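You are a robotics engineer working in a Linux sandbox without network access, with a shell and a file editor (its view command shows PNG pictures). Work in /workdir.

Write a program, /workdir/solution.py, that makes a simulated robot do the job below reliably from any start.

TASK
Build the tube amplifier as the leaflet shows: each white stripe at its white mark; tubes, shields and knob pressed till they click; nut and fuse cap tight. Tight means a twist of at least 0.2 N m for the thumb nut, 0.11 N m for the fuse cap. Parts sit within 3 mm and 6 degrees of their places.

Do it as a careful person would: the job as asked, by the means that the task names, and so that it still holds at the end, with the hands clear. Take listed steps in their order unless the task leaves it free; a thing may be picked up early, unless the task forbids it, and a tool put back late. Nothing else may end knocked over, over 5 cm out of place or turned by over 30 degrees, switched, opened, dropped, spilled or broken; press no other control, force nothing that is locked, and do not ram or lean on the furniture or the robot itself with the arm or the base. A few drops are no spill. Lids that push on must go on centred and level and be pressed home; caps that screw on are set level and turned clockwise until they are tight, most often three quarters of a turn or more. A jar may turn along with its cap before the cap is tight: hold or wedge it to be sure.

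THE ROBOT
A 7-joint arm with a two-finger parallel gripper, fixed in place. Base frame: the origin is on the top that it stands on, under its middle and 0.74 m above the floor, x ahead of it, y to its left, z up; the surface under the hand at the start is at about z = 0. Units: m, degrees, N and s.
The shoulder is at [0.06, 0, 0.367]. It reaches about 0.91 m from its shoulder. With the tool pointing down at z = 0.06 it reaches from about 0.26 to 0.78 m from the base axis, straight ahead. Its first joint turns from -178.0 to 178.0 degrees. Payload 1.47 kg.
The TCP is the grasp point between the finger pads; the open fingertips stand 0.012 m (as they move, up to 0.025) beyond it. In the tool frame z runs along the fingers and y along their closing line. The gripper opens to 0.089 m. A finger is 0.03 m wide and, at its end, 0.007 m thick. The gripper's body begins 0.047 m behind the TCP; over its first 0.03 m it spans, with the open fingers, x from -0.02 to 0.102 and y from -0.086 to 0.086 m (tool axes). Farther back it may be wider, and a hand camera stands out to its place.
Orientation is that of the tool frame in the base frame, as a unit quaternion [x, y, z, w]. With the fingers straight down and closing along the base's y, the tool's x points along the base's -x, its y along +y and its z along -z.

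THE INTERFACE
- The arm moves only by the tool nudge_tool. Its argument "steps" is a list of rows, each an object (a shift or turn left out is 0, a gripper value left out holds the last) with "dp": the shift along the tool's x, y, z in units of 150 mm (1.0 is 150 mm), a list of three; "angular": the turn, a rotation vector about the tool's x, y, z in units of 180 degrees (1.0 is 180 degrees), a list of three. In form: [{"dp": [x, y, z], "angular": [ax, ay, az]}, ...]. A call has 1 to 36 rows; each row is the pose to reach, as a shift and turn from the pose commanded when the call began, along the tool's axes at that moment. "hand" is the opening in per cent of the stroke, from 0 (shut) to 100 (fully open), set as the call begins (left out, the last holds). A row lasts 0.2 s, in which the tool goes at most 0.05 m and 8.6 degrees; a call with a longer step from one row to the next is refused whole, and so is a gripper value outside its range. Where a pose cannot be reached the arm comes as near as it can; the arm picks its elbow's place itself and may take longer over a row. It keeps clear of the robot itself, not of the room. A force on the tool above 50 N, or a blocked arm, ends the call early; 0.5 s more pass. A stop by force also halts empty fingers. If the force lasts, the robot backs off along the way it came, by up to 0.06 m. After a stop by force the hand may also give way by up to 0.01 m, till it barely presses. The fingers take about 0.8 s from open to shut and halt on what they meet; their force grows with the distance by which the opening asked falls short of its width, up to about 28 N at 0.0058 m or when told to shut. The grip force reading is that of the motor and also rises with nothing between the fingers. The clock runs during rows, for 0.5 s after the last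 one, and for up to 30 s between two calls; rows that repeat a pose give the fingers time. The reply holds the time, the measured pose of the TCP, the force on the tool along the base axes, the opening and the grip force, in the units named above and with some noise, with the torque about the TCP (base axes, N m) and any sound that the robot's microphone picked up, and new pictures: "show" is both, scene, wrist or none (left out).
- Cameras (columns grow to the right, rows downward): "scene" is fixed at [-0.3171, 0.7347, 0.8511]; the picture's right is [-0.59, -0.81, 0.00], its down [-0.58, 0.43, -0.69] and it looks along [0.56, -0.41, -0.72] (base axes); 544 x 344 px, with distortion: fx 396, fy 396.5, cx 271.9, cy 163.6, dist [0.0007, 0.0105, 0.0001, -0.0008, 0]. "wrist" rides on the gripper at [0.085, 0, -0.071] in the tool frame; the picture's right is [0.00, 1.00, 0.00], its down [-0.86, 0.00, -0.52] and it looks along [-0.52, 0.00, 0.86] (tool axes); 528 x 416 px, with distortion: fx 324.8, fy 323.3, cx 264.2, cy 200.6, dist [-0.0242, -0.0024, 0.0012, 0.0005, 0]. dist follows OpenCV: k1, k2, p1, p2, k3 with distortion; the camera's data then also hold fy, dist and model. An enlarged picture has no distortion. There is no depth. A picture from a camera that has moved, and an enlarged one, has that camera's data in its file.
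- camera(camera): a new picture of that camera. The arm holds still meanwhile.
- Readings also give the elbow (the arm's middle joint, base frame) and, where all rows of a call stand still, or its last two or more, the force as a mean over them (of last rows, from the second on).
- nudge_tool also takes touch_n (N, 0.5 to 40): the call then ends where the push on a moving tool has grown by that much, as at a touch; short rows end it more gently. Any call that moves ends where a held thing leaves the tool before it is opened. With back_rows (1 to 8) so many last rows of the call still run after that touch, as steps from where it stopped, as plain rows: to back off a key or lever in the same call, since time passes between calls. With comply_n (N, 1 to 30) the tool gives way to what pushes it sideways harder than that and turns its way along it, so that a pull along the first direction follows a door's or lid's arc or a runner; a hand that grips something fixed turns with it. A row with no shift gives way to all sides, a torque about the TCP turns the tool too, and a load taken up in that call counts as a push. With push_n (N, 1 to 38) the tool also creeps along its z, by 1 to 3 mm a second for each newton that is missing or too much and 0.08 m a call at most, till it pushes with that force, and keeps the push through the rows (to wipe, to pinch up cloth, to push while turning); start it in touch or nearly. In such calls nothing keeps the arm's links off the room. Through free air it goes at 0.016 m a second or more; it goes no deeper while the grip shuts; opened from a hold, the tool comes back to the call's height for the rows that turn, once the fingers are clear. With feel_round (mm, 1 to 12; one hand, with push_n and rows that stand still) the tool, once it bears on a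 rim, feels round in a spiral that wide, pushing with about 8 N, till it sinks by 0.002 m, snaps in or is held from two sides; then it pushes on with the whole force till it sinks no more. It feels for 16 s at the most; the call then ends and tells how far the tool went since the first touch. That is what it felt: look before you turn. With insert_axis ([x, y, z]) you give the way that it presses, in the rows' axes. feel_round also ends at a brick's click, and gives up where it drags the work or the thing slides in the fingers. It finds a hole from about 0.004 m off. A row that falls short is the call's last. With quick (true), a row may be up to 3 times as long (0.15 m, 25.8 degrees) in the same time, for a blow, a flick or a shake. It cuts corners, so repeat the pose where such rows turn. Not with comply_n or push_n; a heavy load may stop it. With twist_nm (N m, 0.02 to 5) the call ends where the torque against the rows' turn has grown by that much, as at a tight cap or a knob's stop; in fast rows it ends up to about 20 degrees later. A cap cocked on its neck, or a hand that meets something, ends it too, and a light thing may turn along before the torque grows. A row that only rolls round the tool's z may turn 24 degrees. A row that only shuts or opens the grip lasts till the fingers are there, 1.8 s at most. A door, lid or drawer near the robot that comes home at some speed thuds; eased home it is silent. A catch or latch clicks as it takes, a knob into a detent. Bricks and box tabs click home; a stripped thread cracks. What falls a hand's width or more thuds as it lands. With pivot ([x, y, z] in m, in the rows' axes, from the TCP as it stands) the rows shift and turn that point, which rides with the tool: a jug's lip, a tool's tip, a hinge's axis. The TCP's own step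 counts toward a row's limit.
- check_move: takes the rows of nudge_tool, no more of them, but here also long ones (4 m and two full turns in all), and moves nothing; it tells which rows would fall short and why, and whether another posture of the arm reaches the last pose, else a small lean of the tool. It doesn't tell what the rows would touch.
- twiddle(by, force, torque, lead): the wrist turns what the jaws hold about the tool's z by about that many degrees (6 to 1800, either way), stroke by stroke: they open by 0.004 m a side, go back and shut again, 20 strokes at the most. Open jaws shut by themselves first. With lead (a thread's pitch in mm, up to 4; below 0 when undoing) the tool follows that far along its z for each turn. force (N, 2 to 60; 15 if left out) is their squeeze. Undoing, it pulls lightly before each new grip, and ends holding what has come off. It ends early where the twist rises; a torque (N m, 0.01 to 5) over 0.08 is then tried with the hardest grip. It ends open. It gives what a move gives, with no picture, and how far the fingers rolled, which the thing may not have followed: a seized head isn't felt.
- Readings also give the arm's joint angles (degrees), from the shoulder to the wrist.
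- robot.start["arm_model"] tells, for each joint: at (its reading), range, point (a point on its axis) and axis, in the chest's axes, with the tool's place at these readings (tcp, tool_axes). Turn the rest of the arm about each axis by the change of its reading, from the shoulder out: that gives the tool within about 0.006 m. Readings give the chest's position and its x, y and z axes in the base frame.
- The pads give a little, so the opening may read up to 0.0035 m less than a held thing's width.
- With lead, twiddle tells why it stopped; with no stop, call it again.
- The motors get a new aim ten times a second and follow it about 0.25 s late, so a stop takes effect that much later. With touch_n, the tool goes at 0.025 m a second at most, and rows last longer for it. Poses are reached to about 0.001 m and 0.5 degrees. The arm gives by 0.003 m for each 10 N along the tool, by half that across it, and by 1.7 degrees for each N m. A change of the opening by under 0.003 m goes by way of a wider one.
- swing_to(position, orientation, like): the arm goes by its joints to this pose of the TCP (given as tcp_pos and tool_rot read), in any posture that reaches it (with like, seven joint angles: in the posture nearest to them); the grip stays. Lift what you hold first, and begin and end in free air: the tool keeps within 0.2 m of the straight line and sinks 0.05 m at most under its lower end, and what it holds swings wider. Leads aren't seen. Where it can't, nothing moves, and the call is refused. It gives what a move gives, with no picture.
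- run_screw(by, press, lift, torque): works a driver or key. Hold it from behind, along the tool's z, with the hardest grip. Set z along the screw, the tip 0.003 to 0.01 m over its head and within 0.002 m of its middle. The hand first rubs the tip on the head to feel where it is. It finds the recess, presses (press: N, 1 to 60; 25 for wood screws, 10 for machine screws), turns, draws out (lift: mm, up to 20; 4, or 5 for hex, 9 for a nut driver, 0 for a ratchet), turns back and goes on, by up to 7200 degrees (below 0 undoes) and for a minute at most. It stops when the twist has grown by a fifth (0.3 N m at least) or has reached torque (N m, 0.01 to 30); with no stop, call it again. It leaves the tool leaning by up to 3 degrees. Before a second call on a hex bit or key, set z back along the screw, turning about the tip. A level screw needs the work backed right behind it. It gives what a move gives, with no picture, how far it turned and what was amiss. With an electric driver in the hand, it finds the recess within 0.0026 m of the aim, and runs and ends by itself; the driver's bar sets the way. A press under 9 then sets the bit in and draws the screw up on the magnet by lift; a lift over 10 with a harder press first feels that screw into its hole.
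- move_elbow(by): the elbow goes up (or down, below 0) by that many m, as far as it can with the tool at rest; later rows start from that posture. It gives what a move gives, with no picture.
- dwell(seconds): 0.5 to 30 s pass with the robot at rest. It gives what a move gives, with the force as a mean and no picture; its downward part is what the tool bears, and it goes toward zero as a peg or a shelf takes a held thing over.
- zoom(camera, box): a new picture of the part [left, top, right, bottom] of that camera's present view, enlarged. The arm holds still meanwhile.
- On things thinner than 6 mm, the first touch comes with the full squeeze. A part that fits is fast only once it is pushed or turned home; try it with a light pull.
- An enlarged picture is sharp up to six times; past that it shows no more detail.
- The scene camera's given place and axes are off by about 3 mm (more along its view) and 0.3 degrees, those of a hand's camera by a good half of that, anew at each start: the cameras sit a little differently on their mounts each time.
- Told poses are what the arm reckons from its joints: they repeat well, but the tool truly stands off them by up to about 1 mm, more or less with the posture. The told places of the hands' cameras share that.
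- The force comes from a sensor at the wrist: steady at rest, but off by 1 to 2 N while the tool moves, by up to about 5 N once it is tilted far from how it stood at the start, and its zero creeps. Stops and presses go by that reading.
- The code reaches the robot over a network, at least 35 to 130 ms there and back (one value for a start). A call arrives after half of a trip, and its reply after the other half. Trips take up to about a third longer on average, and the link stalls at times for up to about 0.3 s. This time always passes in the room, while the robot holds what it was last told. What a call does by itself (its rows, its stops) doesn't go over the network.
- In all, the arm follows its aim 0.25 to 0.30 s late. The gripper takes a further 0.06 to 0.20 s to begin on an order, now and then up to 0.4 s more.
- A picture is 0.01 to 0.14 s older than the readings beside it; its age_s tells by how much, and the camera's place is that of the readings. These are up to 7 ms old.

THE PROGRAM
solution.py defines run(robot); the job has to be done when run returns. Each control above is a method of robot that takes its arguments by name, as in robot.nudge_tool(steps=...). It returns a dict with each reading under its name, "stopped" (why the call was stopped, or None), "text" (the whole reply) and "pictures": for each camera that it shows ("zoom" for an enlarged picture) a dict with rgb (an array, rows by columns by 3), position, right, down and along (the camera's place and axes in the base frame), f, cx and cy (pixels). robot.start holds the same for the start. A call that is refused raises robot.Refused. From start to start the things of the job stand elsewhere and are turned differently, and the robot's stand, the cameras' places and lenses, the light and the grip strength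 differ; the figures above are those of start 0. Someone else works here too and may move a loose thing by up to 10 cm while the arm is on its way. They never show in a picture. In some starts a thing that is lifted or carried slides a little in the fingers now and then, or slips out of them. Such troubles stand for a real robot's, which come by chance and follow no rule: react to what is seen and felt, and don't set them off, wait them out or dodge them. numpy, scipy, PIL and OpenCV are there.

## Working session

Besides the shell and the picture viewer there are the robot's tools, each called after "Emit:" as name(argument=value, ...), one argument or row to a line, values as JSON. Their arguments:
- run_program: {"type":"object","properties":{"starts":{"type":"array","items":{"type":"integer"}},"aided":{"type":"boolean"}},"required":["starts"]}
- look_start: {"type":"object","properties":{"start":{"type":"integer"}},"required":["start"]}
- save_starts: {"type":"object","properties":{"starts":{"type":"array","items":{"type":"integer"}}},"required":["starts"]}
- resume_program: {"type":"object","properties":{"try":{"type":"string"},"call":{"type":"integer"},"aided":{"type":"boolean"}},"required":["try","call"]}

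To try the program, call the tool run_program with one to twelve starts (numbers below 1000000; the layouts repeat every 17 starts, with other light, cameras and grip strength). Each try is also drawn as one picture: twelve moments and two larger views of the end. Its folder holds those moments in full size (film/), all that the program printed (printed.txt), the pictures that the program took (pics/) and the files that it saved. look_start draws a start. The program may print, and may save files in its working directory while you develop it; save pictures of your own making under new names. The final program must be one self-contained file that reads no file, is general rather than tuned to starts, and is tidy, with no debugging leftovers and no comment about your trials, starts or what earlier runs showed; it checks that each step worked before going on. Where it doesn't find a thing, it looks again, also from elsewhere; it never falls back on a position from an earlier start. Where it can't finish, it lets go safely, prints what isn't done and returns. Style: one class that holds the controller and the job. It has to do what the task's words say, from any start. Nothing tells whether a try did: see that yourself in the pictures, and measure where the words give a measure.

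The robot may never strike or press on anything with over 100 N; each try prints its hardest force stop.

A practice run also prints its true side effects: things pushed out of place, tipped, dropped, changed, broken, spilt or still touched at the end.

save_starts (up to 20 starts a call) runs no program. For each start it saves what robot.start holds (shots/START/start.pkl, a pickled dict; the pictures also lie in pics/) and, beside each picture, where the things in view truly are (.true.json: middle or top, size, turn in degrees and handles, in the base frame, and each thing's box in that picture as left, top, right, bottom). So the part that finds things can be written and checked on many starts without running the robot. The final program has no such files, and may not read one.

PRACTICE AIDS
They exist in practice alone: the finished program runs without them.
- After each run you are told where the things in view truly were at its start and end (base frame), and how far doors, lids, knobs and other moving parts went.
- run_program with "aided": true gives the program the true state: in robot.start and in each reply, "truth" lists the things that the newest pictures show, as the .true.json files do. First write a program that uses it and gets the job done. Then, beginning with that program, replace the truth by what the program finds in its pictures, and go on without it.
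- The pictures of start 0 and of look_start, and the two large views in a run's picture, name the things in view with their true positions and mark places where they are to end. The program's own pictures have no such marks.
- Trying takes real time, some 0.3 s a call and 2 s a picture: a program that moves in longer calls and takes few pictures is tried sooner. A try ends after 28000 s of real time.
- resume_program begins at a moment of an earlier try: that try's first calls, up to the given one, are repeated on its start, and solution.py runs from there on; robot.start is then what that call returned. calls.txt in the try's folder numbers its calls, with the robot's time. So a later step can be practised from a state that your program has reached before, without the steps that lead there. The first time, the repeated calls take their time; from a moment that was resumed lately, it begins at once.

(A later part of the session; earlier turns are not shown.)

```bash
cd /workdir; ls runs | tail -20; cat dev/lg.sh; wc -l src/*.py
```

```text
039_start210
039_start211
039_start213
039_start214
040_start228
040_start229
040_start230
040_start231
040_start232
040_start233
040_start234
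040_start235
041_start238
041_start239
041_start241
041_start243
041_start246
041_start248
041_start250
041_start254
#!/bin/bash
# lg.sh RUN : summary lines of a log
grep -vE '^[0-9]+ |^stroke' runs/$1*/log.txt | cut -c1-${2:-170}
   426 src/a_geometry.py
   630 src/b_vision.py
  1096 src/c_builder.py
     2 src/y_aided.py
    24 src/y_collect.py
    36 src/y_dev.py
    48 src/y_drops.py
    44 src/y_exp.py
    18 src/y_lose.py
    40 src/y_stress.py
     7 src/y_twist.py
    43 src/z_log.py
  2414 total
```

```bash
cd /workdir; cat src/c_builder.py | sed -n 1,520p
```

```text
# ---------------------------------------------------------------- the controller and the job

class AmplifierBuilder:
    """Holds what is known of the table, drives the arm and works through the leaflet."""

    def __init__(self, robot):
        self.robot, self.troubles = robot, (RuntimeError, robot.Refused)
        self.chassis = self.table = self.leaflet = None
        self.loose, self.fitted, self.mistaken, self.out_of_reach = [], [], [], []
        self.held = self.plan = self.grip = self.begun = None
        self.surveyed, self.clicked, self.tidy = False, False, True
        self.read(robot.start)
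        picture = robot.start['pictures']['wrist']
        self.camera, self.wood = inverse(self.tool) @ told_frame(picture), WOOD
        self.lens = make_view(picture, self.camera, WOOD)

    # ------------------------------------------------------------ the arm

    def read(self, reply):
        self.reply = reply
        self.tool = shift(*reply['tcp_pos'])
        self.tool[:3, :3] = Rotation.from_quat(reply['tool_rot']).as_matrix()
        for sound in re.findall('snap|pop', ' '.join(re.findall('heard: .*', reply['text']))):
            self.clicked = sound == 'snap'
        if self.held and reply['opening'] < .3 * PARTS[self.held.kind].width:
            self.forget(self.held)
            self.held, self.tidy = None, False
            raise RuntimeError('it slipped out of the fingers')

    @staticmethod
    def rows(origin, frames):
        return [{'dp': (step[:3, 3] / .15).tolist(),
                 'angular': (rotation_vector(step) / np.pi).tolist()}
                for step in inverse(origin) @ frames]

    @staticmethod
    def pace(path, stride, angle):
        """Frames along the path that lie at most a stride and an angle apart."""
        steps = inverse(path[:-1]) @ path[1:]
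        effort = np.maximum(length(steps[:, :3, 3]) / stride,
                            np.degrees(length(rotation_vector(steps))) / angle) + 1e-9
        total = np.r_[0, np.cumsum(effort)]
        places = np.interp(np.linspace(0, total[-1], int(total[-1]) + 2)[1:], total,
                           np.arange(len(path)))
        index = np.minimum(places.astype(int), len(steps) - 1)
        share = (places - index)[:, None]
        return (path[index] @ shift(*(share * steps[index, :3, 3]).T)
                @ spin(share * rotation_vector(steps[index])))

    def follow(self, path, stride=.04, angle=8, **options):
        """Move along a path that begins at the tool. Returns why it stopped, or None."""
        frames, origin = self.pace(np.asarray(path), stride, angle), path[0]
        for batch in np.array_split(frames, (len(frames) + 35) // 36):
            self.read(self.robot.nudge_tool(steps=self.rows(origin, batch), **options))
            origin = batch[-1]
            if self.reply['stopped']:
                return self.reply['stopped']
        return None

    def move(self, goal, stride=.03, **options):
        return self.follow([self.tool, goal], stride, **options)

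    def fingers(self, opening):
        if opening > 0:
            self.held = None
        self.read(self.robot.nudge_tool(steps=[{}], hand=percent(opening)))

    def rise(self, height=.22):
        """Draw the hand straight up toward this height, as far as the pole by the elbow allows."""
        lifts = np.linspace(.02, max(height - self.tool[2, 3], .02), 12)
        path = moved(self.tool, lifts[:, None] * UP)
        free = np.cumprod(pole_gap(*arm_posture(path)[1]) > .02).sum()
        self.move(path[max(free - 1, 0)], .02)

    def ask(self, frames):
        """What the arm says about going through these frames from where it is."""
        try:
            return self.robot.check_move(steps=self.rows(self.tool, frames))['text']
        except self.robot.Refused:
            return ''

    def can_follow(self, path):
        frames = self.pace(np.array([self.tool, *path]), .02, 8)
        chosen = np.linspace(0, len(frames) - 1, min(len(frames), 36)).round().astype(int)
        return 'would fall short' not in self.ask(frames[chosen])

    def has_posture(self, tool):
        answer = self.ask(tool[None])
        return 'would fall short' not in answer or 'another posture of the arm reaches' in answer

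    def require_reach(self, tool):
        if not self.can_follow([tool]):
            self.out_of_reach.append(tool)
            raise RuntimeError('the arm does not reach there')

    def swing(self, tool, joints):
        """Go by the joints, which also brings the elbow back up. Returns False if refused."""
        try:
            self.read(self.robot.swing_to(
                position=tool[:3, 3].tolist(), like=joints.tolist(),
                orientation=Rotation.from_matrix(tool[:3, :3]).as_quat().tolist()))
        except self.robot.Refused:
            return False
        if self.reply['stopped']:
            raise RuntimeError('the arm met something')
        return True

    def route(self, start, goal, spheres, carried=None):
        """The safest short way: up, a swing of the joints, and down. None where there is none."""
        solids = self.surroundings(carried, margin=.035)
        limits = 12, min(.012, pole_gap(*arm_posture(start[None])[1])[0] - .004)
        for _ in range(5):
            ends = risk(np.array([start, goal]), spheres, solids, *limits).max()
            if np.isfinite(ends):
                break
            spheres = spheres - [0, 0, 0, .005]
        ends = min(ends, 40)
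        best, inward = Record(cost=np.inf), unit((self.chassis[:3, 3] - SHOULDER) * [1, 1, 0])
        for (pull, swerve), rise, level in itertools.product(
                ((0, 0), (.5, 0), (1, 0), (0, .25), (0, .5)), (0, .04, .08, .13, .2), (1, 0)):
            effort = 5 * rise + .6 * pull + 3 * swerve + .1 * (1 - level)
            if effort >= best.cost:
                continue
            tops = []
            for end in (start, goal):
                outward = (end[:3, 3] - SHOULDER) * [1, 1, 0]
                aside = pull * (.38 * unit(outward) - outward) + swerve * (.38 * inward - outward)
                lift = rise + level * (max(start[2, 3], goal[2, 3]) - end[2, 3])
                tops.append(moved(end, lift * UP + aside))
            joints = np.linspace(*map(joints_for, tops), 41)
            across = np.array([tops[0], *forward(joints[1:-1]), tops[1]])
            path = np.vstack([line(start, tops[0], 10), across, line(tops[1], goal, 10)])
            away = length(path[:, :3, 3] - start[:3, 3]) > .02
            away |= length(path[:, :3, 0] - start[:3, 0]) > .2
            wide = np.abs(joints[0] - joints[-1]).max() > 30
            cost = (effort + 2 * (wide and joints[:, 3].max() > 164)
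                    + max(risk(path, spheres, solids, *limits)[away].max(initial=0) - ends, 0))
            if cost < best.cost:
                best = Record(cost=cost, across=across, joints=joints, wide=wide)
        return best if np.isfinite(best.cost) else None

    def travel(self, goal, opening=None):
        """Go to a frame in free air, with the fingers set to `opening` on the way."""
        spheres = self.spheres() if opening is None else np.vstack([self.spheres(),
                                                                    hand_spheres(opening)])
        way = self.route(self.tool, goal, spheres, self.held)
        if way is None:
            raise RuntimeError('the way is not free')
        options = {} if opening is None else {'hand': percent(opening)}
        rest = list(way.across)
        if way.wide or abs(self.reply['joint angles'][2]) > 20:
            if options or apart(self.tool, rest[0]) > .005:
                self.move(rest[0], .04, **options)
                options = {}
            chord = line(rest[0], rest[-1], 41)
            direct = length((way.across - chord)[:, :3, 3]).max() < .15
            for stage in (40, 20, 40) if direct else (20, 40):
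                if rest and self.swing(way.across[stage], way.joints[stage]):
                    rest = list(way.across[stage + 1:])
        if rest or apart(self.tool, goal) > .005:
            self.follow([self.tool, *rest, goal], **options)
        if apart(self.tool, goal) > .015:
            self.out_of_reach.append(goal)
            raise RuntimeError('the arm did not get there')

    # ------------------------------------------------------------ the surroundings

    def surroundings(self, *without, margin=0.):
        """Everything that the arm has to keep clear of, by at least `margin` if it can."""
        solids = STAND + [solid_of(thing) for thing in self.loose + self.fitted
                          if not any(thing is other for other in without)]
        solids += [prism(self.table, *TABLE, -.1, 0, margin=.002),
                   prism(self.table @ shift(x=TABLE[0] / 2 + .51), 1, 3, -1, 2, margin=.025),
                   prism(self.table @ shift(y=TABLE[1] / 2 + .51), 3, 1, -1, 2, margin=.025)]
        solids += chassis_solids(self.chassis) + mount_solids(self.chassis)
        if self.leaflet is not None:
            card = self.leaflet @ shift(y=-.094) @ turn('x', -28)
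            solids += [prism(card @ shift(y=.01), .42, .02, 0, .3, margin=.02),
                       prism(self.leaflet, .42, .19, 0, .004, margin=.004)]
        return [changed(solid, margin=max(solid.margin, margin)) for solid in solids]

    def covers(self, point):
        """The solids that can hide a thing whose middle is at this point."""
        return [solid for solid in self.surroundings() if distance(point[None], solid)[0] > 0]

    def spheres(self):
        """The hand as it is now, with what it holds."""
        if self.held:
            return laden_spheres(PARTS[self.held.kind], self.grip)
        return hand_spheres(self.reply['opening'])

    # ------------------------------------------------------------ looking

    def picture(self, point=None, size=None):
        """The hand camera's view: whole, or enlarged to show `size` round a point."""
        if point is None:
            picture = self.robot.camera(camera='wrist')['pictures']['wrist']
        else:
            lens = self.lens
            pixel, depth = project(lens, apply(inverse(self.tool), [point]))
            half = lens.size / 2 * np.clip(size / depth * lens.focal[0] / lens.size[1], 1 / 6, .99)
            centre = np.clip(pixel[0], half + .1, lens.size - half - .1)
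            box = np.r_[centre - half, centre + half].tolist()
            picture = self.robot.zoom(camera='wrist', box=box)['pictures']['zoom']
        view = make_view(picture, self.tool @ self.camera, self.wood)
        if not self.held:
            mask_hand(view, self.tool, self.reply['opening'])
        return view

    def scene_picture(self):
        picture = self.robot.camera(camera='scene')['pictures']['scene']
        return make_view(picture, told_frame(picture), WOOD)

    def close_up(self, part):
        """An enlarged view of the part, without what other things hide."""
        spec = PARTS[part.kind]
        view = self.picture(middle(part), .7 * np.hypot(spec.height, span(spec)) + .045)
        return mask_solids(view, self.covers(middle(part)))

    def viewpoints(self, point, reach, slants, side, spread):
        """Free tool frames from which the hand camera sees the point, the best first."""
        yaw, slant, lean = map(np.ravel, np.meshgrid(np.arange(0, 360, 15.), (*slants, 42, 52),
                                                     (-36, -24, -12, 0, 12, 25, 40)))
        outward = turn('z', heading(point - SHOULDER))
        tools = outward @ turn('y', -lean) @ inverse(outward) @ turn('z', yaw) @ turn('x', 180)
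        eyes = point + reach * (turn('z', yaw) @ turn('y', slant))[:, :3, 2]
        tools = moved(tools, eyes - (tools @ self.camera)[:, :3, 3])
        right, down, along = unit(apply(inverse(tools @ self.camera), [point])[:, 0]).T
        off_axis = np.degrees(np.arccos(along))
        by_fingers = down > np.where(np.abs(right) < .18, .29, .04)
        cost = risk(tools, hand_spheres(LOOKING), self.surroundings(margin=.03))
        cost += (off_axis / 20) ** 2 + (lean / 40) ** 2 + 5 * ~np.isin(slant, slants)
        cost += np.degrees(length(rotation_vector(inverse(self.tool) @ tools))) / 120
        cost[(off_axis > 26) | by_fingers | is_cramped(tools)] = np.inf
        if side is not None:
            cost += 3 * (wrap(yaw - side) / spread) ** 2
        free = np.argsort(cost)[:np.isfinite(cost).sum()]
        free = free[~blocked(point, eyes[free], self.covers(point))]
        return itertools.filterfalse(self.is_banned, tools[free])

    def look_at(self, point, reach, slants=(22, 32), side=None, spread=40):
        """Bring the hand camera to a place from which it sees the point. Returns whether it could.

        The camera stands `reach` away, toward the heading `side` where one is given, and looks at
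        one of the `slants`. Where there is no room, it stands farther off or more to the side.
        """
        for away in reach * np.array([1, 1.3, 1.7]):
            for tool in itertools.islice(self.viewpoints(point, away, slants, side, spread), 3):
                with contextlib.suppress(RuntimeError):
                    self.travel(tool, LOOKING)
                    return True
        return False

    def sweep(self, places, reach):
        """Views from above that together show each of the places twice, as far as that can be."""
        cells = np.unique(np.round(places / .04), axis=0) * .04 + .02 * UP
        gaps, views, wanted = length(cells[:, None] - cells), [], np.full(len(cells), 2.)
        while wanted.sum() > .04 * len(cells) and len(views) < min(3 + len(cells) / 20, 14):
            worth = (gaps < .4 * reach) @ wanted / (1 + length(cells - self.tool[:3, 3]))
            aim = np.argmax(worth * (wanted > 0))
            side = None if wanted[aim] > 1 else heading(self.tool[:3, 0]) + 90
            if self.look_at(cells[aim], reach, (8, 16, 24, 36), side, 120):
                views.append(self.picture())
                wanted -= sees(mask_solids(views[-1], self.surroundings()), cells)
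            wanted = np.maximum(wanted - .5 * (gaps[aim] < .07), 0)
        return views

    # ------------------------------------------------------------ finding things

    def go_high(self, bearing):
        """Bring the hand high over the table, in this direction from the shoulder."""
        tool = turn('z', np.clip(bearing, -130, 80)) @ shift(.36, 0, .4) @ turn('x', 180)
        tool = moved(tool, SHOULDER * [1, 1, 0])
        if not self.swing(tool, joints_for(tool)):
            self.move(tool)

    def survey(self):
        """Find the chassis, the table and the leaflet, true up the hand camera, and take stock."""
        views = [self.scene_picture()]
        self.rise(.4)
        self.chassis, score = find_chassis(views)
        for bearing in heading(self.tool[:3, 3] - SHOULDER) + np.array([0, -60, 60, -120]):
            if score < .4:
                self.go_high(bearing)
                self.chassis, score = find_chassis([self.picture()])
        if score < .4:
            raise RuntimeError('the chassis is not found')
        self.go_high(heading(self.chassis[:3, 3] - SHOULDER))
        above = self.picture()
        views += [self.scene_picture(), above]
        self.chassis, _ = max(follow_chassis(self.chassis, SHAPES['chassis'], [above]),
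                              find_chassis([above]), key=lambda fit: fit[1])
        self.table = find_table(views, self.chassis)
        self.wood = wood_colour(above, self.table)
        self.leaflet, _ = find_leaflet(views[1:], self.table)
        close = self.chassis_views()
        places = self.resting_places()
        robot = apply(inverse(self.table), [SHOULDER])[0]
        ahead = apply(inverse(self.table), places)[:, 1] > robot[1] - .08
        places = places[ahead & (places[:, 2] < .005)]
        views = self.sweep(places, .36)
        correction, self.chassis = camera_correction(close + views, self.chassis)
        self.camera = self.camera @ correction
        views = [changed(view, frame=view.frame @ correction, into=inverse(view.frame @ correction))
                 for view in views]
        self.take_stock(views, places, .65)

    def chassis_views(self):
        """Close views of the deck from three sides."""
        spot, views = apply(self.chassis, [(-.05, 0, .063)])[0], []
        for side in (-110, 0, 110):
            if self.look_at(spot, .21, (25,), heading(spot - SHOULDER) + side):
                views += [self.picture(spot, .16), self.picture()]
        return views

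    def check_chassis(self, views):
        """Note where the views show the chassis. Returns how far that lies from where it was."""
        solids = STAND + chassis_solids(self.chassis)[1:] + [solid_of(part) for part in self.fitted]
        if self.held:
            solids.append(solid_of(changed(self.held, frame=self.tool @ self.grip)))
        form = chassis_shape([part.mount for part in self.fitted])
        before = self.chassis
        frame, score = follow_chassis(before, form, [mask_solids(view, solids) for view in views])
        if score > .45:
            for part in self.fitted:
                part.frame = frame @ inverse(before) @ part.frame
            self.chassis = frame
        return apart(before, self.chassis)

    def resting_places(self, centre=SHOULDER, radius=.8):
        """A fine grid of the places round a centre on which something can lie within reach."""
        x, y = np.meshgrid(*(np.arange(-size / 2 + .012, size / 2 - .01, .004) for size in TABLE))
        places = apply(self.table, np.c_[x.ravel(), y.ravel(), 0 * x.ravel()])
        places = places[(length((places - centre)[:, :2]) < radius)
                        & (length((places - SHOULDER)[:, :2]) < .8)
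                        & (distance(places + .08 * UP, UNDER_STAND) > 0)]
        x, y, _ = np.abs(apply(inverse(self.leaflet), places) - [0, .2, 0]).T
        places = places[(x > .21) | (y > .29)]
        racks = [solid_of(thing) for thing in self.loose if thing.kind in RACKS]
        for solid in racks + chassis_solids(self.chassis)[:1]:
            gaps = distance(places + solid.half[2] * UP, solid)
            places[gaps < 0, 2] = 2 * solid.half[2]
            places = places[(gaps > 0) | (gaps < -.005)]
        return places

    def missing(self):
        """The kinds of which not all things are known."""
        known = [thing.kind for thing in self.loose + self.fitted]
        return [kind for kind, spec in THINGS.items()
                if known.count(kind) < (len(spec.mounts) if kind in PARTS else 1)]

    def forget(self, thing):
        self.loose = [other for other in self.loose if other is not thing]

    def neighbours(self, part):
        """The other loose parts."""
        return [thing for thing in self.loose if thing.kind in PARTS and thing is not part]

    def holes(self, kind):
        """The places in the known racks where a part of this kind can stand."""
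        return np.array([apply(rack.frame, [(*hole, spec.floor)])[0] for name, spec in RACKS.items()
                         for rack in self.loose if rack.kind == name and kind in spec.kinds
                         for hole in spec.holes]).reshape(-1, 3)

    def has_room(self, thing):
        """Whether the thing can be there without running into what is known already."""
        spec = THINGS[thing.kind]
        core = apply(thing.frame, np.outer([.5, .7, .85] if is_upright(thing.frame) else
                                           [.2, .4, .6, .8], spec.height * UP))
        room = min(distance(core, solid).min() for solid in self.surroundings())
        return room > min(spec.width, spec.height) / 4

    def take_stock(self, views, places, least):
        """Add the missing things that the views show with at least this likeness."""
        def worth(thing):
            return likeness(thing) - .2 * self.doubts(thing)

        for group in (RACKS, PARTS):
            masked, found = [mask_solids(view, self.surroundings()) for view in views], []
            for kind in [kind for kind in self.missing() if kind in group]:
                for pose in poses_of(kind, self.tidy):
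                    found += [changed(thing, fallen=not self.tidy)
                              for thing in detect(kind, pose, places, masked, 8)]
                if len(self.holes(kind)):
                    found += detect(kind, 'standing', self.holes(kind), masked, 4)
            for thing in sorted(found, key=worth, reverse=True):
                if thing.kind in self.missing() and worth(thing) > least and self.has_room(thing):
                    self.loose.append(thing)

    def search(self, centre):
        """Look round a place, and ever farther from it, until all things are known again."""
        for radius, reach, least in ((.13, .28, .75), (.3, .33, .7), (1.5, .36, .58)):
            self.tidy &= radius < 1
            places = self.resting_places(centre, radius)
            views = self.sweep(places, reach) if len(places) else []
            for thing in self.loose:
                masked = [mask_solids(view, self.surroundings(thing)) for view in views]
                top = middle(thing) + THINGS[thing.kind].height / 3 * UP
                shown = any(sees(view, [top])[0] for view in masked)
                if (shown and length((top - centre)[:2]) < radius
                        and likeness(settle(thing, masked)) < .7):
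                    self.forget(thing)
            if views:
                self.take_stock(views, self.resting_places(centre, radius + .03), least)
            self.look_into_block()
            if not self.missing():
                return

    def look_into_block(self):
        """A standing fuse hardly shows from afar, so look closely at its hole."""
        for hole in self.holes('fuse'):
            fuse = Record(kind='fuse', frame=shift(*hole), floor=hole[2], fallen=False)
            if 'fuse' in self.missing() and self.doubts(fuse) < 2:
                (self.loose if self.measure(fuse) else self.mistaken).append(fuse)

    def measure(self, part):
        """Find the part's frame from several sides. Returns whether it is there.

        A standing part whose stripe shows from no side is noted as hidden.
        """
        views, side, part.hidden = [], None, False
        for attempt in range(5):
            tube = 'tube' in part.kind and is_upright(part.frame)
            low = tube and attempt < 3 or part.fallen and part.kind == 'cover'
            slants = (35, 45) if low else (22, 32)
            if self.look_at(middle(part), .22 if tube else .19, slants, side):
                views.append(self.close_up(part))
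            side = heading(self.tool[:3, 0]) + (120 if part.fallen else 130)
            if len(views) < (1 if attempt == 4 else 3 if part.fallen else 2):
                continue
            fit = find_pose(part, views) if part.fallen else settle(part, views)
            if likeness(fit) < .75 and len(views) > 1:
                fit = find_lean(fit, views)
            if likeness(fit) < .5:
                return False
            part.frame, part.hidden = fit.frame, False
            if not (hasattr(PARTS[part.kind], 'mark') and is_upright(part.frame)):
                return True
            yaw, contrast = find_stripe(part, views)
            if contrast > (.45 if attempt < 3 else .3):
                part.frame = part.frame @ turn('z', yaw)
                return True
            part.hidden = True
        return part.hidden

    def doubt(self, part):
        """The part is not where it seemed to be."""
        self.forget(part)
        self.mistaken.append(part)

    def doubts(self, thing):
        """How often such a thing seemed to be at this place and was not."""
        return sum(other.kind == thing.kind and apart(other.frame, thing.frame) < .008
                   for other in self.mistaken)

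    def inspect(self, part):
        """Measure the part from close by. Where it is not there, search and return False."""
        if self.measure(part):
            return True
        self.doubt(part)
        self.search(middle(part))
        return False

    def locate(self, kind):
        """A loose part of this kind, measured from close by. None where no search finds one."""
        def priority(part):
            deck = chassis_solids(self.chassis)[0]
            return distance(middle(part)[None] * [1, 1, 0], deck)[0] < .02, is_upright(part.frame)

        searches = 2
        for _ in range(8):
            parts = [thing for thing in self.loose if thing.kind == kind]
            if parts and self.inspect(part := max(parts, key=priority)):
                return part
            if not parts and searches:
                searches -= 1
                self.search(self.tool[:3, 3])
        return None

    def check_place(self, part):
        """From over the part: note where it is, and return whether it has stayed there."""
        fit = settle(part, [self.close_up(part)])
        if fit.scores[0] < .15 or apart(fit.frame, part.frame) > .005:
            return False
        part.frame = fit.frame
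        return True

    def check_grip(self):
        """Note how the held part sits between the pads."""
        part = changed(self.held, frame=self.tool @ self.grip)
        view = self.picture(middle(part), .8 * PARTS[part.kind].height + .04)
        self.grip = find_grip(part.kind, self.tool, self.grip, view)

    def seat_error(self, part):
        """How far the mounted part is turned from its mark. None where it is not seen in place."""
        front, error = heading(-self.chassis[:3, 1]), None
        sides = front + np.array([0, 0, 25, -25, 180] if 'tube' in part.kind else [70, -70, 180, 0])
        for attempt, side in enumerate(sides):
            if self.look_at(middle(part), .2, (16, 22) if attempt % 2 else (25, 35, 45),
                            side if attempt or 'tube' in part.kind else None):
                self.check_chassis([self.picture()])
                seated, yaw = judge_seat(part, self.close_up(part))
                if seated and yaw is not None:
                    return yaw
                error = 0 if seated else error
        return error

    # ------------------------------------------------------------ planning grasps

    def is_banned(self, tool):
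        return any(length(moved(tool, (other - tool)[2, 3] * UP)[:3] - other[:3]).max() < .25
                   and length((tool - other)[:2, 3]) < .02 for other in self.out_of_reach)

    def taking_costs(self, part, solids):
        spec = PARTS[part.kind]
        yaws, grasps, costs = grasp_options(spec, part.frame, part.floor)
        return yaws, grasps, station_risk(part.frame @ grasps, spec, solids, costs=costs)
```

```bash
cd /workdir; cat src/c_builder.py | sed -n 520,1100p
```

```text
    def plans(self, part, targets, mounting, sequels):
        """Ways to take the part to one of the target frames, the best first.

        `sequels` tells what it costs to go on from each of the targets.
        """
        spec, solids = PARTS[part.kind], self.surroundings(part)
        yaws, grasps, taking = self.taking_costs(part, solids)
        first = taking.argmin(0)
        grasps = turn('z', yaws[:, None] - yaws[first]) @ grasps[first, np.arange(len(first))]
        if abs(part.frame[2, 2]) < .7 or not mounting and is_upright(targets[0]):
            taking = np.where(yaws[:, None] == yaws[first], taking, np.inf)
        tools, hand = targets[0] @ grasps, hand_spheres(spec.width + PLAY)
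        useful = (tools[..., 2, 2] < .02) & (np.abs(tools[..., 2, 1]) < .3)
        useful &= (apply(tools, hand[:, :3])[..., 2] - hand[:, 3]).min(-1) > .002
        order = np.argsort(np.where(useful.any(0), taking.min(0), np.inf))
        styles = order[np.unique(grasps[0, order, 2, :3].round(2) + 2, True, axis=0)[1]]
        grasps, taking, useful = grasps[:, styles], taking[:, styles], useful[:, styles]
        repeat = spec.repeat if mounting else 0
        rise = spec.mouth - spec.home + .06 if mounting else HOVER
        useful &= np.isfinite(taking if repeat == 360 else taking.min(0))
        barred = np.where(useful, 0, np.inf)
        placing = np.array([station_risk(target @ grasps, spec, solids, rise, barred) + sequel
                            for target, sequel in zip(targets, sequels)])
        if mounting and hasattr(spec, 'tight'):
            placing += stroke_cost(tools[:, styles], placing[0])
        turns = yaws - yaws[:, None]
        fits = turns % (repeat or 10) == 0
        if part.hidden:
            fits &= np.abs(wrap(turns - heading(part.frame[:3, 0]))) > 100
        costs = np.where(fits[..., None], taking[:, None] + placing[:, None], np.inf)
        while np.isfinite(costs.min()):
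            which, first, second, style = np.unravel_index(costs.argmin(), costs.shape)
            yield Record(grasp=grasps[first, style], rise=rise, cost=costs.min(), mounting=mounting,
                         turn=turn('z', yaws[second] - yaws[first]), target=targets[which])
            alike = [np.abs(wrap(yaws - yaws[index])) < 25 for index in (first, second)]
            costs[which, alike[0][:, None] & alike[1], style] = np.inf

    def choose(self, part, targets, limit=np.inf, mounting=False, sequels=itertools.repeat(0)):
        """The best plan that the arm can follow from where it is, or None."""
        spec = PARTS[part.kind]
        for plan in itertools.islice(self.plans(part, targets, mounting, sequels), 25):
            if plan.cost > limit:
                break
            take, place = part.frame @ plan.grasp, plan.target @ plan.turn @ plan.grasp
            over = take @ shift(z=-HOVER), moved(place, plan.rise * UP)
            if (not self.is_banned(take) and not self.is_banned(place)
                    and self.route(self.tool, over[0], hand_spheres(span(spec) + PLAY))
                    and self.route(moved(take, HOVER * UP), over[1],
                                   laden_spheres(spec, inverse(plan.grasp)), part)
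                    and self.has_posture(take) and self.has_posture(place)):
                return plan
        return None

    def free_spots(self, part, count):
        """Roomy places on the table, where the hand can also lean to either side."""
        ticks, solids = np.arange(-.4, .41, .04), self.surroundings(part)
        spots = apply(self.table, [[x, .8 * y, 0] for x in ticks for y in ticks])
        room = np.min([distance(spots + height * UP, solid) for solid in solids
                       if solid.margin > .002 for height in (.003, .08)], 0)
        tools = (shift(*(spots + .04 * UP).T) @ turn('z', heading(spots - SHOULDER) + 90))[:, None]
        tools = tools @ turn('z', [0, 0, 180, 180]) @ turn('y', [140, 220] * 2)
        leaning = risk(tools, hand_spheres(LOOKING), solids).reshape(-1, 2, 2).min(1).clip(max=20)
        radius = length((spots - SHOULDER)[:, :2])
        worth = np.minimum(room, .11) - np.maximum(np.abs(radius - .42) - .1, 0) / 2
        worth = np.where(worth > .045, worth - .004 * leaning.sum(1) + 1, worth)
        chosen = []
        while len(chosen) < count and (worth.max() > .5 or not chosen):
            chosen.append(spots[worth.argmax()])
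            worth[length(spots - chosen[-1]) < .09] = -1
        return chosen

    # ------------------------------------------------------------ taking and putting down

    def take(self, part, plan):
        """Pick the part up. Returns False, with an empty hand, where it has moved meanwhile."""
        spec = PARTS[part.kind]
        width = span(spec, plan.grasp)
        self.travel(part.frame @ plan.grasp @ shift(z=-HOVER), width + PLAY)
        if not self.check_place(part):
            return False
        take = part.frame @ plan.grasp
        overlap = spec.height - spec.tips if is_upright(part.frame) else max(width, spec.height / 2)
        if not self.grasp(take, width, overlap, part.kind == 'fuse' and not is_upright(part.frame)):
            self.doubt(part)
            raise RuntimeError('the fingers did not close on it')
        self.held, self.plan, self.begun = part, plan, None
        self.grip = inverse(self.tool) @ part.frame
        self.grip[1, 3] -= apply(self.grip, [inverse(self.grip)[:3, 3] * UP])[0, 1]
        self.lift(part)
        return True

    def lift(self, part):
        """Raise the held part: a little up, aside where something is overhead, and on up."""
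        paths, costs, up = [], [], way_out(self.tool)
        for first, aside, angle in itertools.product((.02, .003), (0, .015, .025, .035),
                                                     range(0, 360, 30)):
            step = aside * turn('z', angle)[:3, 0]
            paths.append([first * up, *(step + np.linspace(first, HOVER, 6)[:, None] * up)])
            costs.append(600 * aside + 10 * (first < .02))
        paths = moved(self.tool, np.array(paths))
        solids = [solid for solid in self.surroundings(part)
                  if distance((self.tool @ self.grip)[None, :3, 3] + .003 * UP, solid)[0] > 0]
        path = paths[np.argmin(risk(paths, self.spheres(), solids, 12).clip(max=50).sum(1) + costs)]
        self.follow([self.tool, *path[:3]], .008)
        self.move(path[-1])

    def grasp(self, tool, width, overlap, flat=False):
        """Come down round a thing and shut the fingers. Returns whether they hold it.

        A flat thing is taken with the fingertips just over what it lies on.
        """
        over = self.tool
        self.require_reach(tool)
        self.move(moved(tool, (overlap + .015) * unit((over - tool)[:3, 3])))
        if self.move(tool, .005, touch_n=5) and apart(self.tool, tool) > .003:
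            raise RuntimeError('the fingers met something')
        if flat:
            self.move(moved(self.tool, -.004 * UP), .001, touch_n=3)
            self.move(moved(self.tool, .0006 * UP))
        self.fingers(0)
        if max(width - .0055, .002) < self.reply['opening'] < width + .003:
            return True
        self.fingers(width + PLAY)
        self.move(over, .02)
        return False

    def let_go(self):
        """Open the fingers and draw them up and away."""
        self.fingers(self.reply['opening'] + PLAY)
        self.move(moved(self.tool, .07 * way_out(self.tool)), .02)

    def standing_places(self, part):
        """Where the part can be stood: a tall tube topples unless it stands in the holder."""
        if part.kind != 'tall tube':
            return [shift(*spot) for spot in self.free_spots(part, 5)]
        others = [solid_of(thing) for thing in self.neighbours(part)]
        return [shift(*hole) for hole in self.holes(part.kind)
                if all(distance(hole[None] + .02 * UP, solid)[0] > .02 for solid in others)]

    def lying_places(self, part):
        """Where the part can be laid, and what it then costs to stand it up."""
        spec, solids = PARTS[part.kind], self.surroundings(part)
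        rest = resting_frames(part.kind, 'lying')[0]
        rest = moved(rest, middle(changed(part, frame=rest)) * [-1, -1, 0])
        frames = [shift(*spot) @ turn('z', heading(spot - SHOULDER) + angle) @ rest
                  for spot in self.free_spots(part, 4) for angle in (-110, -70, 70, 110, 180)]
        sequels = []
        for frame in frames:
            _, grasps, costs = grasp_options(spec, frame)
            costs[(grasps[..., 2, 2] > -.5) | (np.abs((frame @ grasps)[..., 2, 1]) > .1)] = np.inf
            costs[costs > costs.min() + 1] = np.inf
            sequels.append(station_risk(frame @ grasps, spec, solids, costs=costs).min())
        frames = moved(np.array(frames), (.007 if part.fallen else 0) * UP)
        return frames, np.array(sequels) - min(*sequels, 9)

    def put_down(self, target, floor):
        """Set the held part down at this frame, on a flat place or in a hole of its rack."""
        part = self.held
        rack = next((RACKS[thing.kind] for thing in self.loose if thing.kind in RACKS
                     and distance(target[None, :3, 3] + .002 * UP, solid_of(thing))[0] < 0), None)
        self.travel(moved(target, HOVER * UP) @ inverse(self.grip))
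        self.check_grip()
        if rack:
            self.find_hole(target, rack.height - rack.floor)
        else:
            rest = target @ inverse(self.grip)
            self.require_reach(rest)
            self.move(moved(rest, .016 * UP))
            self.move(moved(rest, .005 * UP))
            self.move(moved(self.tool, -.017 * UP), .0015, touch_n=2.5)
        part.frame = moved(self.tool @ self.grip, -self.height_over(target) * UP)
        part.floor = floor
        self.let_go()

    def put_back(self):
        """Set the held part down as it was taken: on its old place, or else on a free spot."""
        part = self.held
        under = np.r_[middle(part)[:2], part.floor]
        for spot in [under, *self.free_spots(part, 3)]:
            try:
                return self.put_down(moved(part.frame, spot - under), spot[2])
            except RuntimeError:
                if not self.held:
                    raise
                self.rise()
        raise RuntimeError('it cannot be put down')

    def set_aside(self, part, limit=np.inf):
        """Stand the part on a free spot, or else lay it there in a handier way."""
        stood = self.standing_places(part)
        plan = stood and self.choose(part, stood, limit)
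        if not plan and not is_upright(part.frame):
            laid, sequels = self.lying_places(part)
            plan = self.choose(part, laid, limit, sequels=sequels)
        if plan and self.take(part, plan):
            self.put_down(plan.target @ plan.turn, plan.target[2, 3] * is_upright(plan.target))
        return bool(plan)

    def make_room(self, part):
        """Set aside the neighbour that is most in the way. Returns whether there was one."""
        def cost_without(thing):
            return self.taking_costs(part, self.surroundings(part, thing))[2].min()

        near = [thing for thing in self.neighbours(part)
                if length(middle(thing) - middle(part)) < .13]
        worst = min(near, key=cost_without, default=None)
        if worst is None or not cost_without(worst) + 3 < cost_without(None):
            return False
        return not self.inspect(worst) or self.set_aside(worst)

    def draw_clear(self, part):
        """Press on the part with shut fingers and draw it away from what it rests against.

        Returns whether that could be done.
        """
        spec, solids, stroke = PARTS[part.kind], self.surroundings(part), .028
        under = np.r_[middle(part)[:2], part.floor - .003]
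        ways, outline = turn('z', np.arange(0, 360, 15.)), apply(part.frame, hull(spec))
        steps = np.array([0, .25, 1])[:, None, None] * stroke * ways[:, :3, 0]
        room, support = np.full((3, len(ways)), .04), False
        for solid in solids:
            if distance(under[None], solid)[0] < 0:
                support |= distance(under + 1.5 * steps[2], solid) < 0
            else:
                room = np.minimum(room, distance(outline + steps[:, :, None], solid).min(-1))
        gain = np.where(support & (room[1] > room[0] - .001), room[2] - room[0], 0)
        rolls = abs(part.frame[2, 2]) < .7 and not hasattr(spec, 'depth')
        yaws, aheads = map(np.ravel, np.meshgrid(*(((0, 180), (-.005, 0)) if rolls else
                                                   ((0, 90, 180, 270), (0, .005, .01)))))
        top = shift(*under[:2], outline[:, 2].max() + fingertip(0))
        tools = top @ ways[:, None] @ shift(aheads) @ turn('z', yaws) @ turn('x', 180)
        stations = np.array([tools, moved(tools, steps[2][:, None]), moved(tools, .04 * UP)])
        costs = risk(stations, hand_spheres(0), solids).max(0)
        costs += 300 * aheads + np.where(gain > .008, -600 * gain, np.inf)[:, None]
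        best = np.unravel_index(costs.argmin(), costs.shape)
        if not np.isfinite(costs[best]):
            return False
        self.travel(moved(tools[best], HOVER * UP), 0)
        self.require_reach(tools[best])
        self.move(moved(tools[best], .008 * UP))
        self.move(moved(tools[best], -.008 * UP), .002, touch_n=3)
        self.move(moved(self.tool, steps[2, best[0]]), .003, push_n=5)
        self.move(moved(self.tool, HOVER * UP), .02)
        part.frame, part.fallen = moved(part.frame, steps[2, best[0]] / 2), True
        return True

    # ------------------------------------------------------------ mounting

    def height_over(self, target):
        """How far the held part's foot is above the target."""
        return (self.tool @ self.grip)[2, 3] - target[2, 3]

    def approach(self, target, mouth):
        """Bring the held part down close over the opening, which lies `mouth` above the target."""
        home = target @ inverse(self.grip)
        self.require_reach(home)
        self.move(moved(home, (mouth + .016) * UP))
        self.move(moved(home, (mouth + .007) * UP), touch_n=6)

    def lower(self, target, mouth):
        """Lower the held part, upright from `mouth` on, until it is at the target or touches."""
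        home, self.clicked = target @ inverse(self.grip), False
        self.follow([self.tool, moved(home, (mouth + .002) * UP), moved(home, -.002 * UP)],
                    .002 if mouth < .03 else .004, touch_n=4)

    def find_hole(self, target, mouth):
        """Stand the held part in a hole of a rack. That is light, so it is only tapped."""
        self.approach(target, mouth)
        for attempt in range(16):
            place = moved(target, .0008 * attempt ** .5 * turn('z', 137.5 * attempt)[:3, 0])
            if attempt:
                self.move(moved(place, (mouth + .004) * UP) @ inverse(self.grip))
            self.lower(place, mouth)
            if self.height_over(target) < .005:
                return
        raise RuntimeError('it does not go into the rack')

    def press_home(self, target, mouth):
        """Lower the held part, feeling for the opening, until it clicks or else is deep enough."""
        spec = PARTS[self.held.kind]
        self.lower(target, mouth)
        for push in (8, 12, 16, None):
            if self.height_over(target) < spec.slack if hasattr(spec, 'slack') else self.clicked:
                return
            if push:
                self.read(self.robot.nudge_tool(steps=[{}] * 3, push_n=push, feel_round=3,
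                                                insert_axis=(-UP @ self.tool[:3, :3]).tolist()))
        raise RuntimeError('it does not go in')

    def take_seated(self, part, tool):
        """Take hold of a part that sits on its mount."""
        spec = PARTS[part.kind]
        width = span(spec, self.plan.grasp)
        self.loose.append(part)
        self.travel(moved(tool, self.plan.rise * UP), width + PLAY)
        if not self.grasp(tool, width, spec.height - spec.tips):
            self.doubt(part)
            raise RuntimeError('the fingers did not close on it')
        self.held, self.grip = part, inverse(self.tool) @ part.frame

    def unplug(self, part, error):
        """Take a seated part that is turned by `error`, draw it up a little and turn it back."""
        spec, target = PARTS[part.kind], part.frame
        tools = target @ turn('z', error * np.array([[.5, -.5], [1, 0], [0, -1]])) @ self.plan.grasp
        costs = station_risk(tools, spec, self.surroundings(), self.plan.rise).max(1)
        if abs(error) > 30 or not np.isfinite(costs.min()):
            raise RuntimeError('its stripe is off the mark')
        self.take_seated(changed(part, frame=target @ turn('z', error)), tools[costs.argmin(), 0])
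        self.move(moved(self.tool, .0065 * UP), .002)
        if self.clicked:
            raise RuntimeError('it does not come loose')
        self.move(moved(target, .0065 * UP) @ inverse(self.grip), angle=4)

    def free_turn(self, part, axis, depth, sense):
        """How far the hand can go round the axis from where it is, down to `depth` lower."""
        yaws = sense * np.arange(0, 361, 5.)
        tools = axis @ turn('z', yaws) @ inverse(axis) @ self.tool
        costs = risk(np.array([tools, moved(tools, -depth * UP)]),
                     hand_spheres(PARTS[part.kind].width + .008), self.surroundings(part)).max(0)
        last = np.argmax(np.r_[costs[1:] > max(5, costs[0] + 1), True])
        while last > 2 and not self.can_follow(moved(tools[:last + 1], -depth * UP)):
            last -= 2
        return yaws[last]

    def roll(self, pivot, degrees, **options):
        """Turn the hand about the upright line through a point that rides with the tool."""
        angles = np.linspace(0, degrees, int(abs(degrees) / 8.4) + 2)[1:]
        steps = [{'angular': (UP @ self.tool[:3, :3] * angle / 180).tolist()} for angle in angles]
        self.read(self.robot.nudge_tool(steps=steps, pivot=pivot.tolist(), **options))
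        return self.reply['stopped']

    def resists_a_pull(self):
        before = self.tool[2, 3]
        self.move(moved(self.tool, .002 * UP))
        stayed = self.tool[2, 3] < before + .0008
        self.move(moved(self.tool, -.001 * UP))
        return stayed

    def twist(self, pivot):
        """The clockwise torque of the hand about the upright line through the pivot."""
        lever = apply(self.tool, [pivot])[0] - self.tool[:3, 3]
        return self.reply['moment'][2] - np.cross(lever, self.reply['contact_force'])[2]

    def tighten(self, pivot, torque):
        """Turn on in small steps, toward well over this torque. Returns the greatest one felt."""
        felt = 0
        for step in range(12):
            self.roll(pivot, -1.5)
            felt = max(felt, self.twist(pivot))
            if felt > 1.1 * torque + .02 or step > 1 and felt < .5 * torque:
                break
        return felt

    def screw(self, target):
        """Turn the held nut or cap clockwise, stroke by stroke, until it is tight."""
        part, spec = self.held, PARTS[self.held.kind]
        axis, depth = shift(*(self.tool @ self.grip)[:2, 3]), max(self.height_over(target), .001)
        hand = inverse(axis) @ self.tool
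        pivot = apply(inverse(hand), [hand[2, 3] * UP])[0]
        ahead, behind = (self.free_turn(part, axis, depth, sense) for sense in (-1, 1))
        start, turned, share = 0., 0., np.linspace(0, 1, 60)
        while turned < 360 * ((spec.mouth - spec.home) / spec.pitch + 2):
            stroke = min(start - ahead, 290)
            stopped = self.roll(pivot, -stroke, comply_n=2, twist_nm=1.2 * spec.tight + .03)
            now = heading((self.tool @ inverse(hand))[:3, 0])
            stroke = (start - now + 10) % 360 - 10
            if stopped or self.twist(pivot) > .6 * spec.tight:
                torque = self.tighten(pivot, spec.tight)
                # Weak fingers slide at little more than the torque that is asked for.
                if torque >= (.9 if stopped else 1) * spec.tight:
                    print(f'{part.kind} tightened to {torque:.2f} N m')
                    return
            if not turned and not self.resists_a_pull():
                raise RuntimeError('it does not catch the thread')
            turned += stroke
            centre = apply(self.tool, [pivot])[0]
            axis = moved(axis, .3 * (centre - axis[:3, 3]) * [1, 1, 0])
            self.forget(part)
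            self.fingers(spec.width + .008)
            angles = start - stroke + share * (behind - start + stroke)
            lower = shift(z=-min(turned / 360 * spec.pitch, depth))
            self.follow([self.tool, *(axis @ lower @ turn('z', angles[1:]) @ hand)],
                        angle=20, quick=True)
            start = behind
            self.fingers(0)
            if abs(self.reply['opening'] - spec.width) > .004:
                break
        self.let_go()
        raise RuntimeError('it does not get tight')

    def fetch(self, kind, mount):
        """Get a part into the hand, in a grip with which it can be mounted.

        Returns False where there is no such part to be found.
        """
        part = None
        for limit in (15, 15, 15, 22, 22, 22, 40, 40, np.inf, np.inf, np.inf):
            part = part or self.locate(kind)
            if not part:
                return False
            if is_upright(part.frame) and not part.hidden:
                target = mount_frame(self.chassis, PARTS[kind], mount)
                plan = self.choose(part, [target], limit, mounting=True)
                if plan and self.take(part, plan):
                    return True
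                shifted = plan or self.make_room(part) or self.set_aside(part, limit)
            else:
                shifted = self.set_aside(part, limit) or self.make_room(part)
            if shifted or limit > 15 and part.fallen and self.draw_clear(part):
                part = None
        if part and part.fallen:
            self.doubt(part)
        raise RuntimeError('there is no way to take it')

    def bring(self, mount):
        """Carry the held part close over its mount. Returns the frame in which it has to end."""
        spec, plan = PARTS[self.held.kind], self.plan
        target = mount_frame(self.chassis, spec, mount) @ plan.turn
        if apart(self.tool @ self.grip, target) > .018:
            self.travel(moved(target, plan.rise * UP) @ inverse(self.grip))
            self.check_grip()
            if self.check_chassis([self.picture()]) > .006:
                raise RuntimeError('the chassis has moved')
            target = mount_frame(self.chassis, spec, mount) @ plan.turn
            self.approach(target, spec.mouth - spec.home)
        return target

    def mount(self, mount):
        """Press or screw the held part home on its mount, and see that it sits right."""
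        spec = PARTS[self.held.kind]
        self.begun = changed(self.held, floor=spec.home, fallen=False, mount=mount)
        target = self.bring(mount)
        self.press_home(target, min(spec.mouth - spec.home, self.height_over(target) - .002))
        if hasattr(spec, 'tight'):
            self.screw(target)
        for allowed in (3.5, 3.5, 4.5, 5.5):
            self.forget(self.held)
            self.let_go()
            self.fitted.append(changed(self.begun, frame=target))
            error = self.seat_error(self.fitted[-1])
            holds = self.clicked or hasattr(spec, 'slack')
            if holds and error is not None and abs(error) < allowed:
                self.begun = None
                return
            part = self.fitted.pop()
            if error is None or allowed > 5:
                break
            target = part.frame
            self.unplug(part, error)
            self.press_home(target, .003)
        raise RuntimeError('it is not seen to sit in its place')

    def take_up_again(self):
        """Take hold of a lost part where it is seen to sit on its mount. Returns whether it is."""
        part, views = self.begun, []
        self.forget(part)
        if not part or part.kind not in self.missing():
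            return False
        target = mount_frame(self.chassis, PARTS[part.kind], part.mount) @ self.plan.turn
        part.frame = moved(target, .006 * UP)
        self.fitted.append(part)
        for _ in range(2):
            if self.look_at(middle(part), .2, (25, 35, 45), heading(self.tool[:3, 0]) + 130):
                self.check_chassis([self.picture()])
                views.append(self.close_up(part))
        self.fitted.pop()
        part.frame, score = find_seat(part, views, .006)
        if score - .1 * self.doubts(part) < SEATED[part.kind]:
            return False
        self.take_seated(part, part.frame @ self.plan.grasp)
        return True

    # ------------------------------------------------------------ the job

    def draw_chassis_out(self):
        """Where the stand leaves the hand no room, draw the chassis a little away from it."""
        def swung(angle):
            return self.chassis @ shift(-.125) @ turn('z', angle) @ shift(.125)

        def in_the_way(angle):
            before, after = (chassis_solids(frame)[0] for frame in (self.chassis, swung(angle)))
            gaps = [[distance(middle(thing)[None], body)[0] for body in (before, after)]
                    for thing in self.loose]
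            return [thing for thing, (first, last) in zip(self.loose, gaps)
                    if last < min(first - .003, .045 if thing.kind != 'holder' else .07)]

        angles = np.arange(0, 12, 2.2)
        costs = [mounting_cost(swung(angle)) + .5 * angle + 5 * (angle > 0)
                 + 3 * len(in_the_way(angle)) for angle in angles]
        angle = angles[np.argmin(costs)]
        if angle == 0:
            return
        for thing in in_the_way(angle):
            if thing.kind in PARTS and self.inspect(thing):
                self.set_aside(thing)
        frames = np.array([swung(share * angle) for share in (0, .5, 1)]) @ shift(*STUD)
        _, grasps, costs = grasp_options(TRANSFORMER, frames[0])
        solids = [solid for solid in self.surroundings() if not hasattr(solid, 'transformer')]
        costs = sum(station_risk(frame @ grasps, TRANSFORMER, solids, HOVER, costs)
                    for frame in frames)
        if not np.isfinite(costs.min()):
            return
        tools = frames @ grasps[np.unravel_index(costs.argmin(), costs.shape)]
        width = span(TRANSFORMER, inverse(tools[0]) @ frames[0])
        self.travel(moved(tools[0], HOVER * UP), width + PLAY)
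        if not self.grasp(tools[0], width, .04):
            raise RuntimeError('the fingers did not close on the transformer')
        self.follow([tools[0], *moved(tools, .003 * UP)], .003)
        self.move(moved(self.tool, (tools[-1] - self.tool)[2, 3] * UP))
        self.let_go()
        self.chassis = swung(angle)
        self.check_chassis(self.chassis_views())

    def recover(self, keep):
        """After trouble: rise, put back what is held unless it is to be kept, and look round."""
        centre = self.tool[:3, 3]
        self.rise()
        if self.held and not (keep and self.plan.mounting):
            self.put_back()
        if self.surveyed and not self.held and not self.take_up_again():
            self.check_chassis(self.chassis_views()[1::2])
            self.search(centre)

    def persist(self, name, step, *arguments):
        """Run a step, and run it again after each trouble. Returns whether it is done."""
        for attempt in range(8):
            try:
                if attempt:
                    self.recover(keep=attempt % 2 == 1)
                return step(*arguments)
            except self.troubles as trouble:
                print(f'{name}: {trouble}')
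        return False

    def prepare(self):
        """Learn where everything is and make room for the hand."""
        if not self.surveyed:
            self.survey()
            self.surveyed = True
        if self.missing():
            self.search(self.chassis[:3, 3])
        self.draw_chassis_out()

    def fit(self, kind, mount):
        """Do one step of the leaflet. Returns whether it is done."""
        if not (self.held or self.fetch(kind, mount) or self.take_up_again()):
            return False
        self.mount(mount)
        return True

    def withdraw(self):
        """Put down what is still held, and park the hand high over the work."""
        with contextlib.suppress(*self.troubles):
            if self.held:
                self.rise()
                self.put_back()
        with contextlib.suppress(*self.troubles):
            if self.held:
                self.move(moved(self.tool, -self.tool[2, 3] * UP), .004, touch_n=3)
                self.let_go()
        with contextlib.suppress(*self.troubles):
            self.rise(.3)
            if self.surveyed:
                self.look_at(self.chassis[:3, 3] + .06 * UP, .42)

    def build(self):
        steps = [(kind, mount) for kind, spec in PARTS.items() for mount in spec.mounts]
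        self.persist('survey', self.prepare)
        while self.surveyed and steps and self.persist(steps[0][0], self.fit, *steps[0]):
            steps.pop(0)
        self.withdraw()
        print('Not done: ' + ', '.join(kind for kind, _ in steps) if steps else 'All done.')


def run(robot):
    AmplifierBuilder(robot).build()
```

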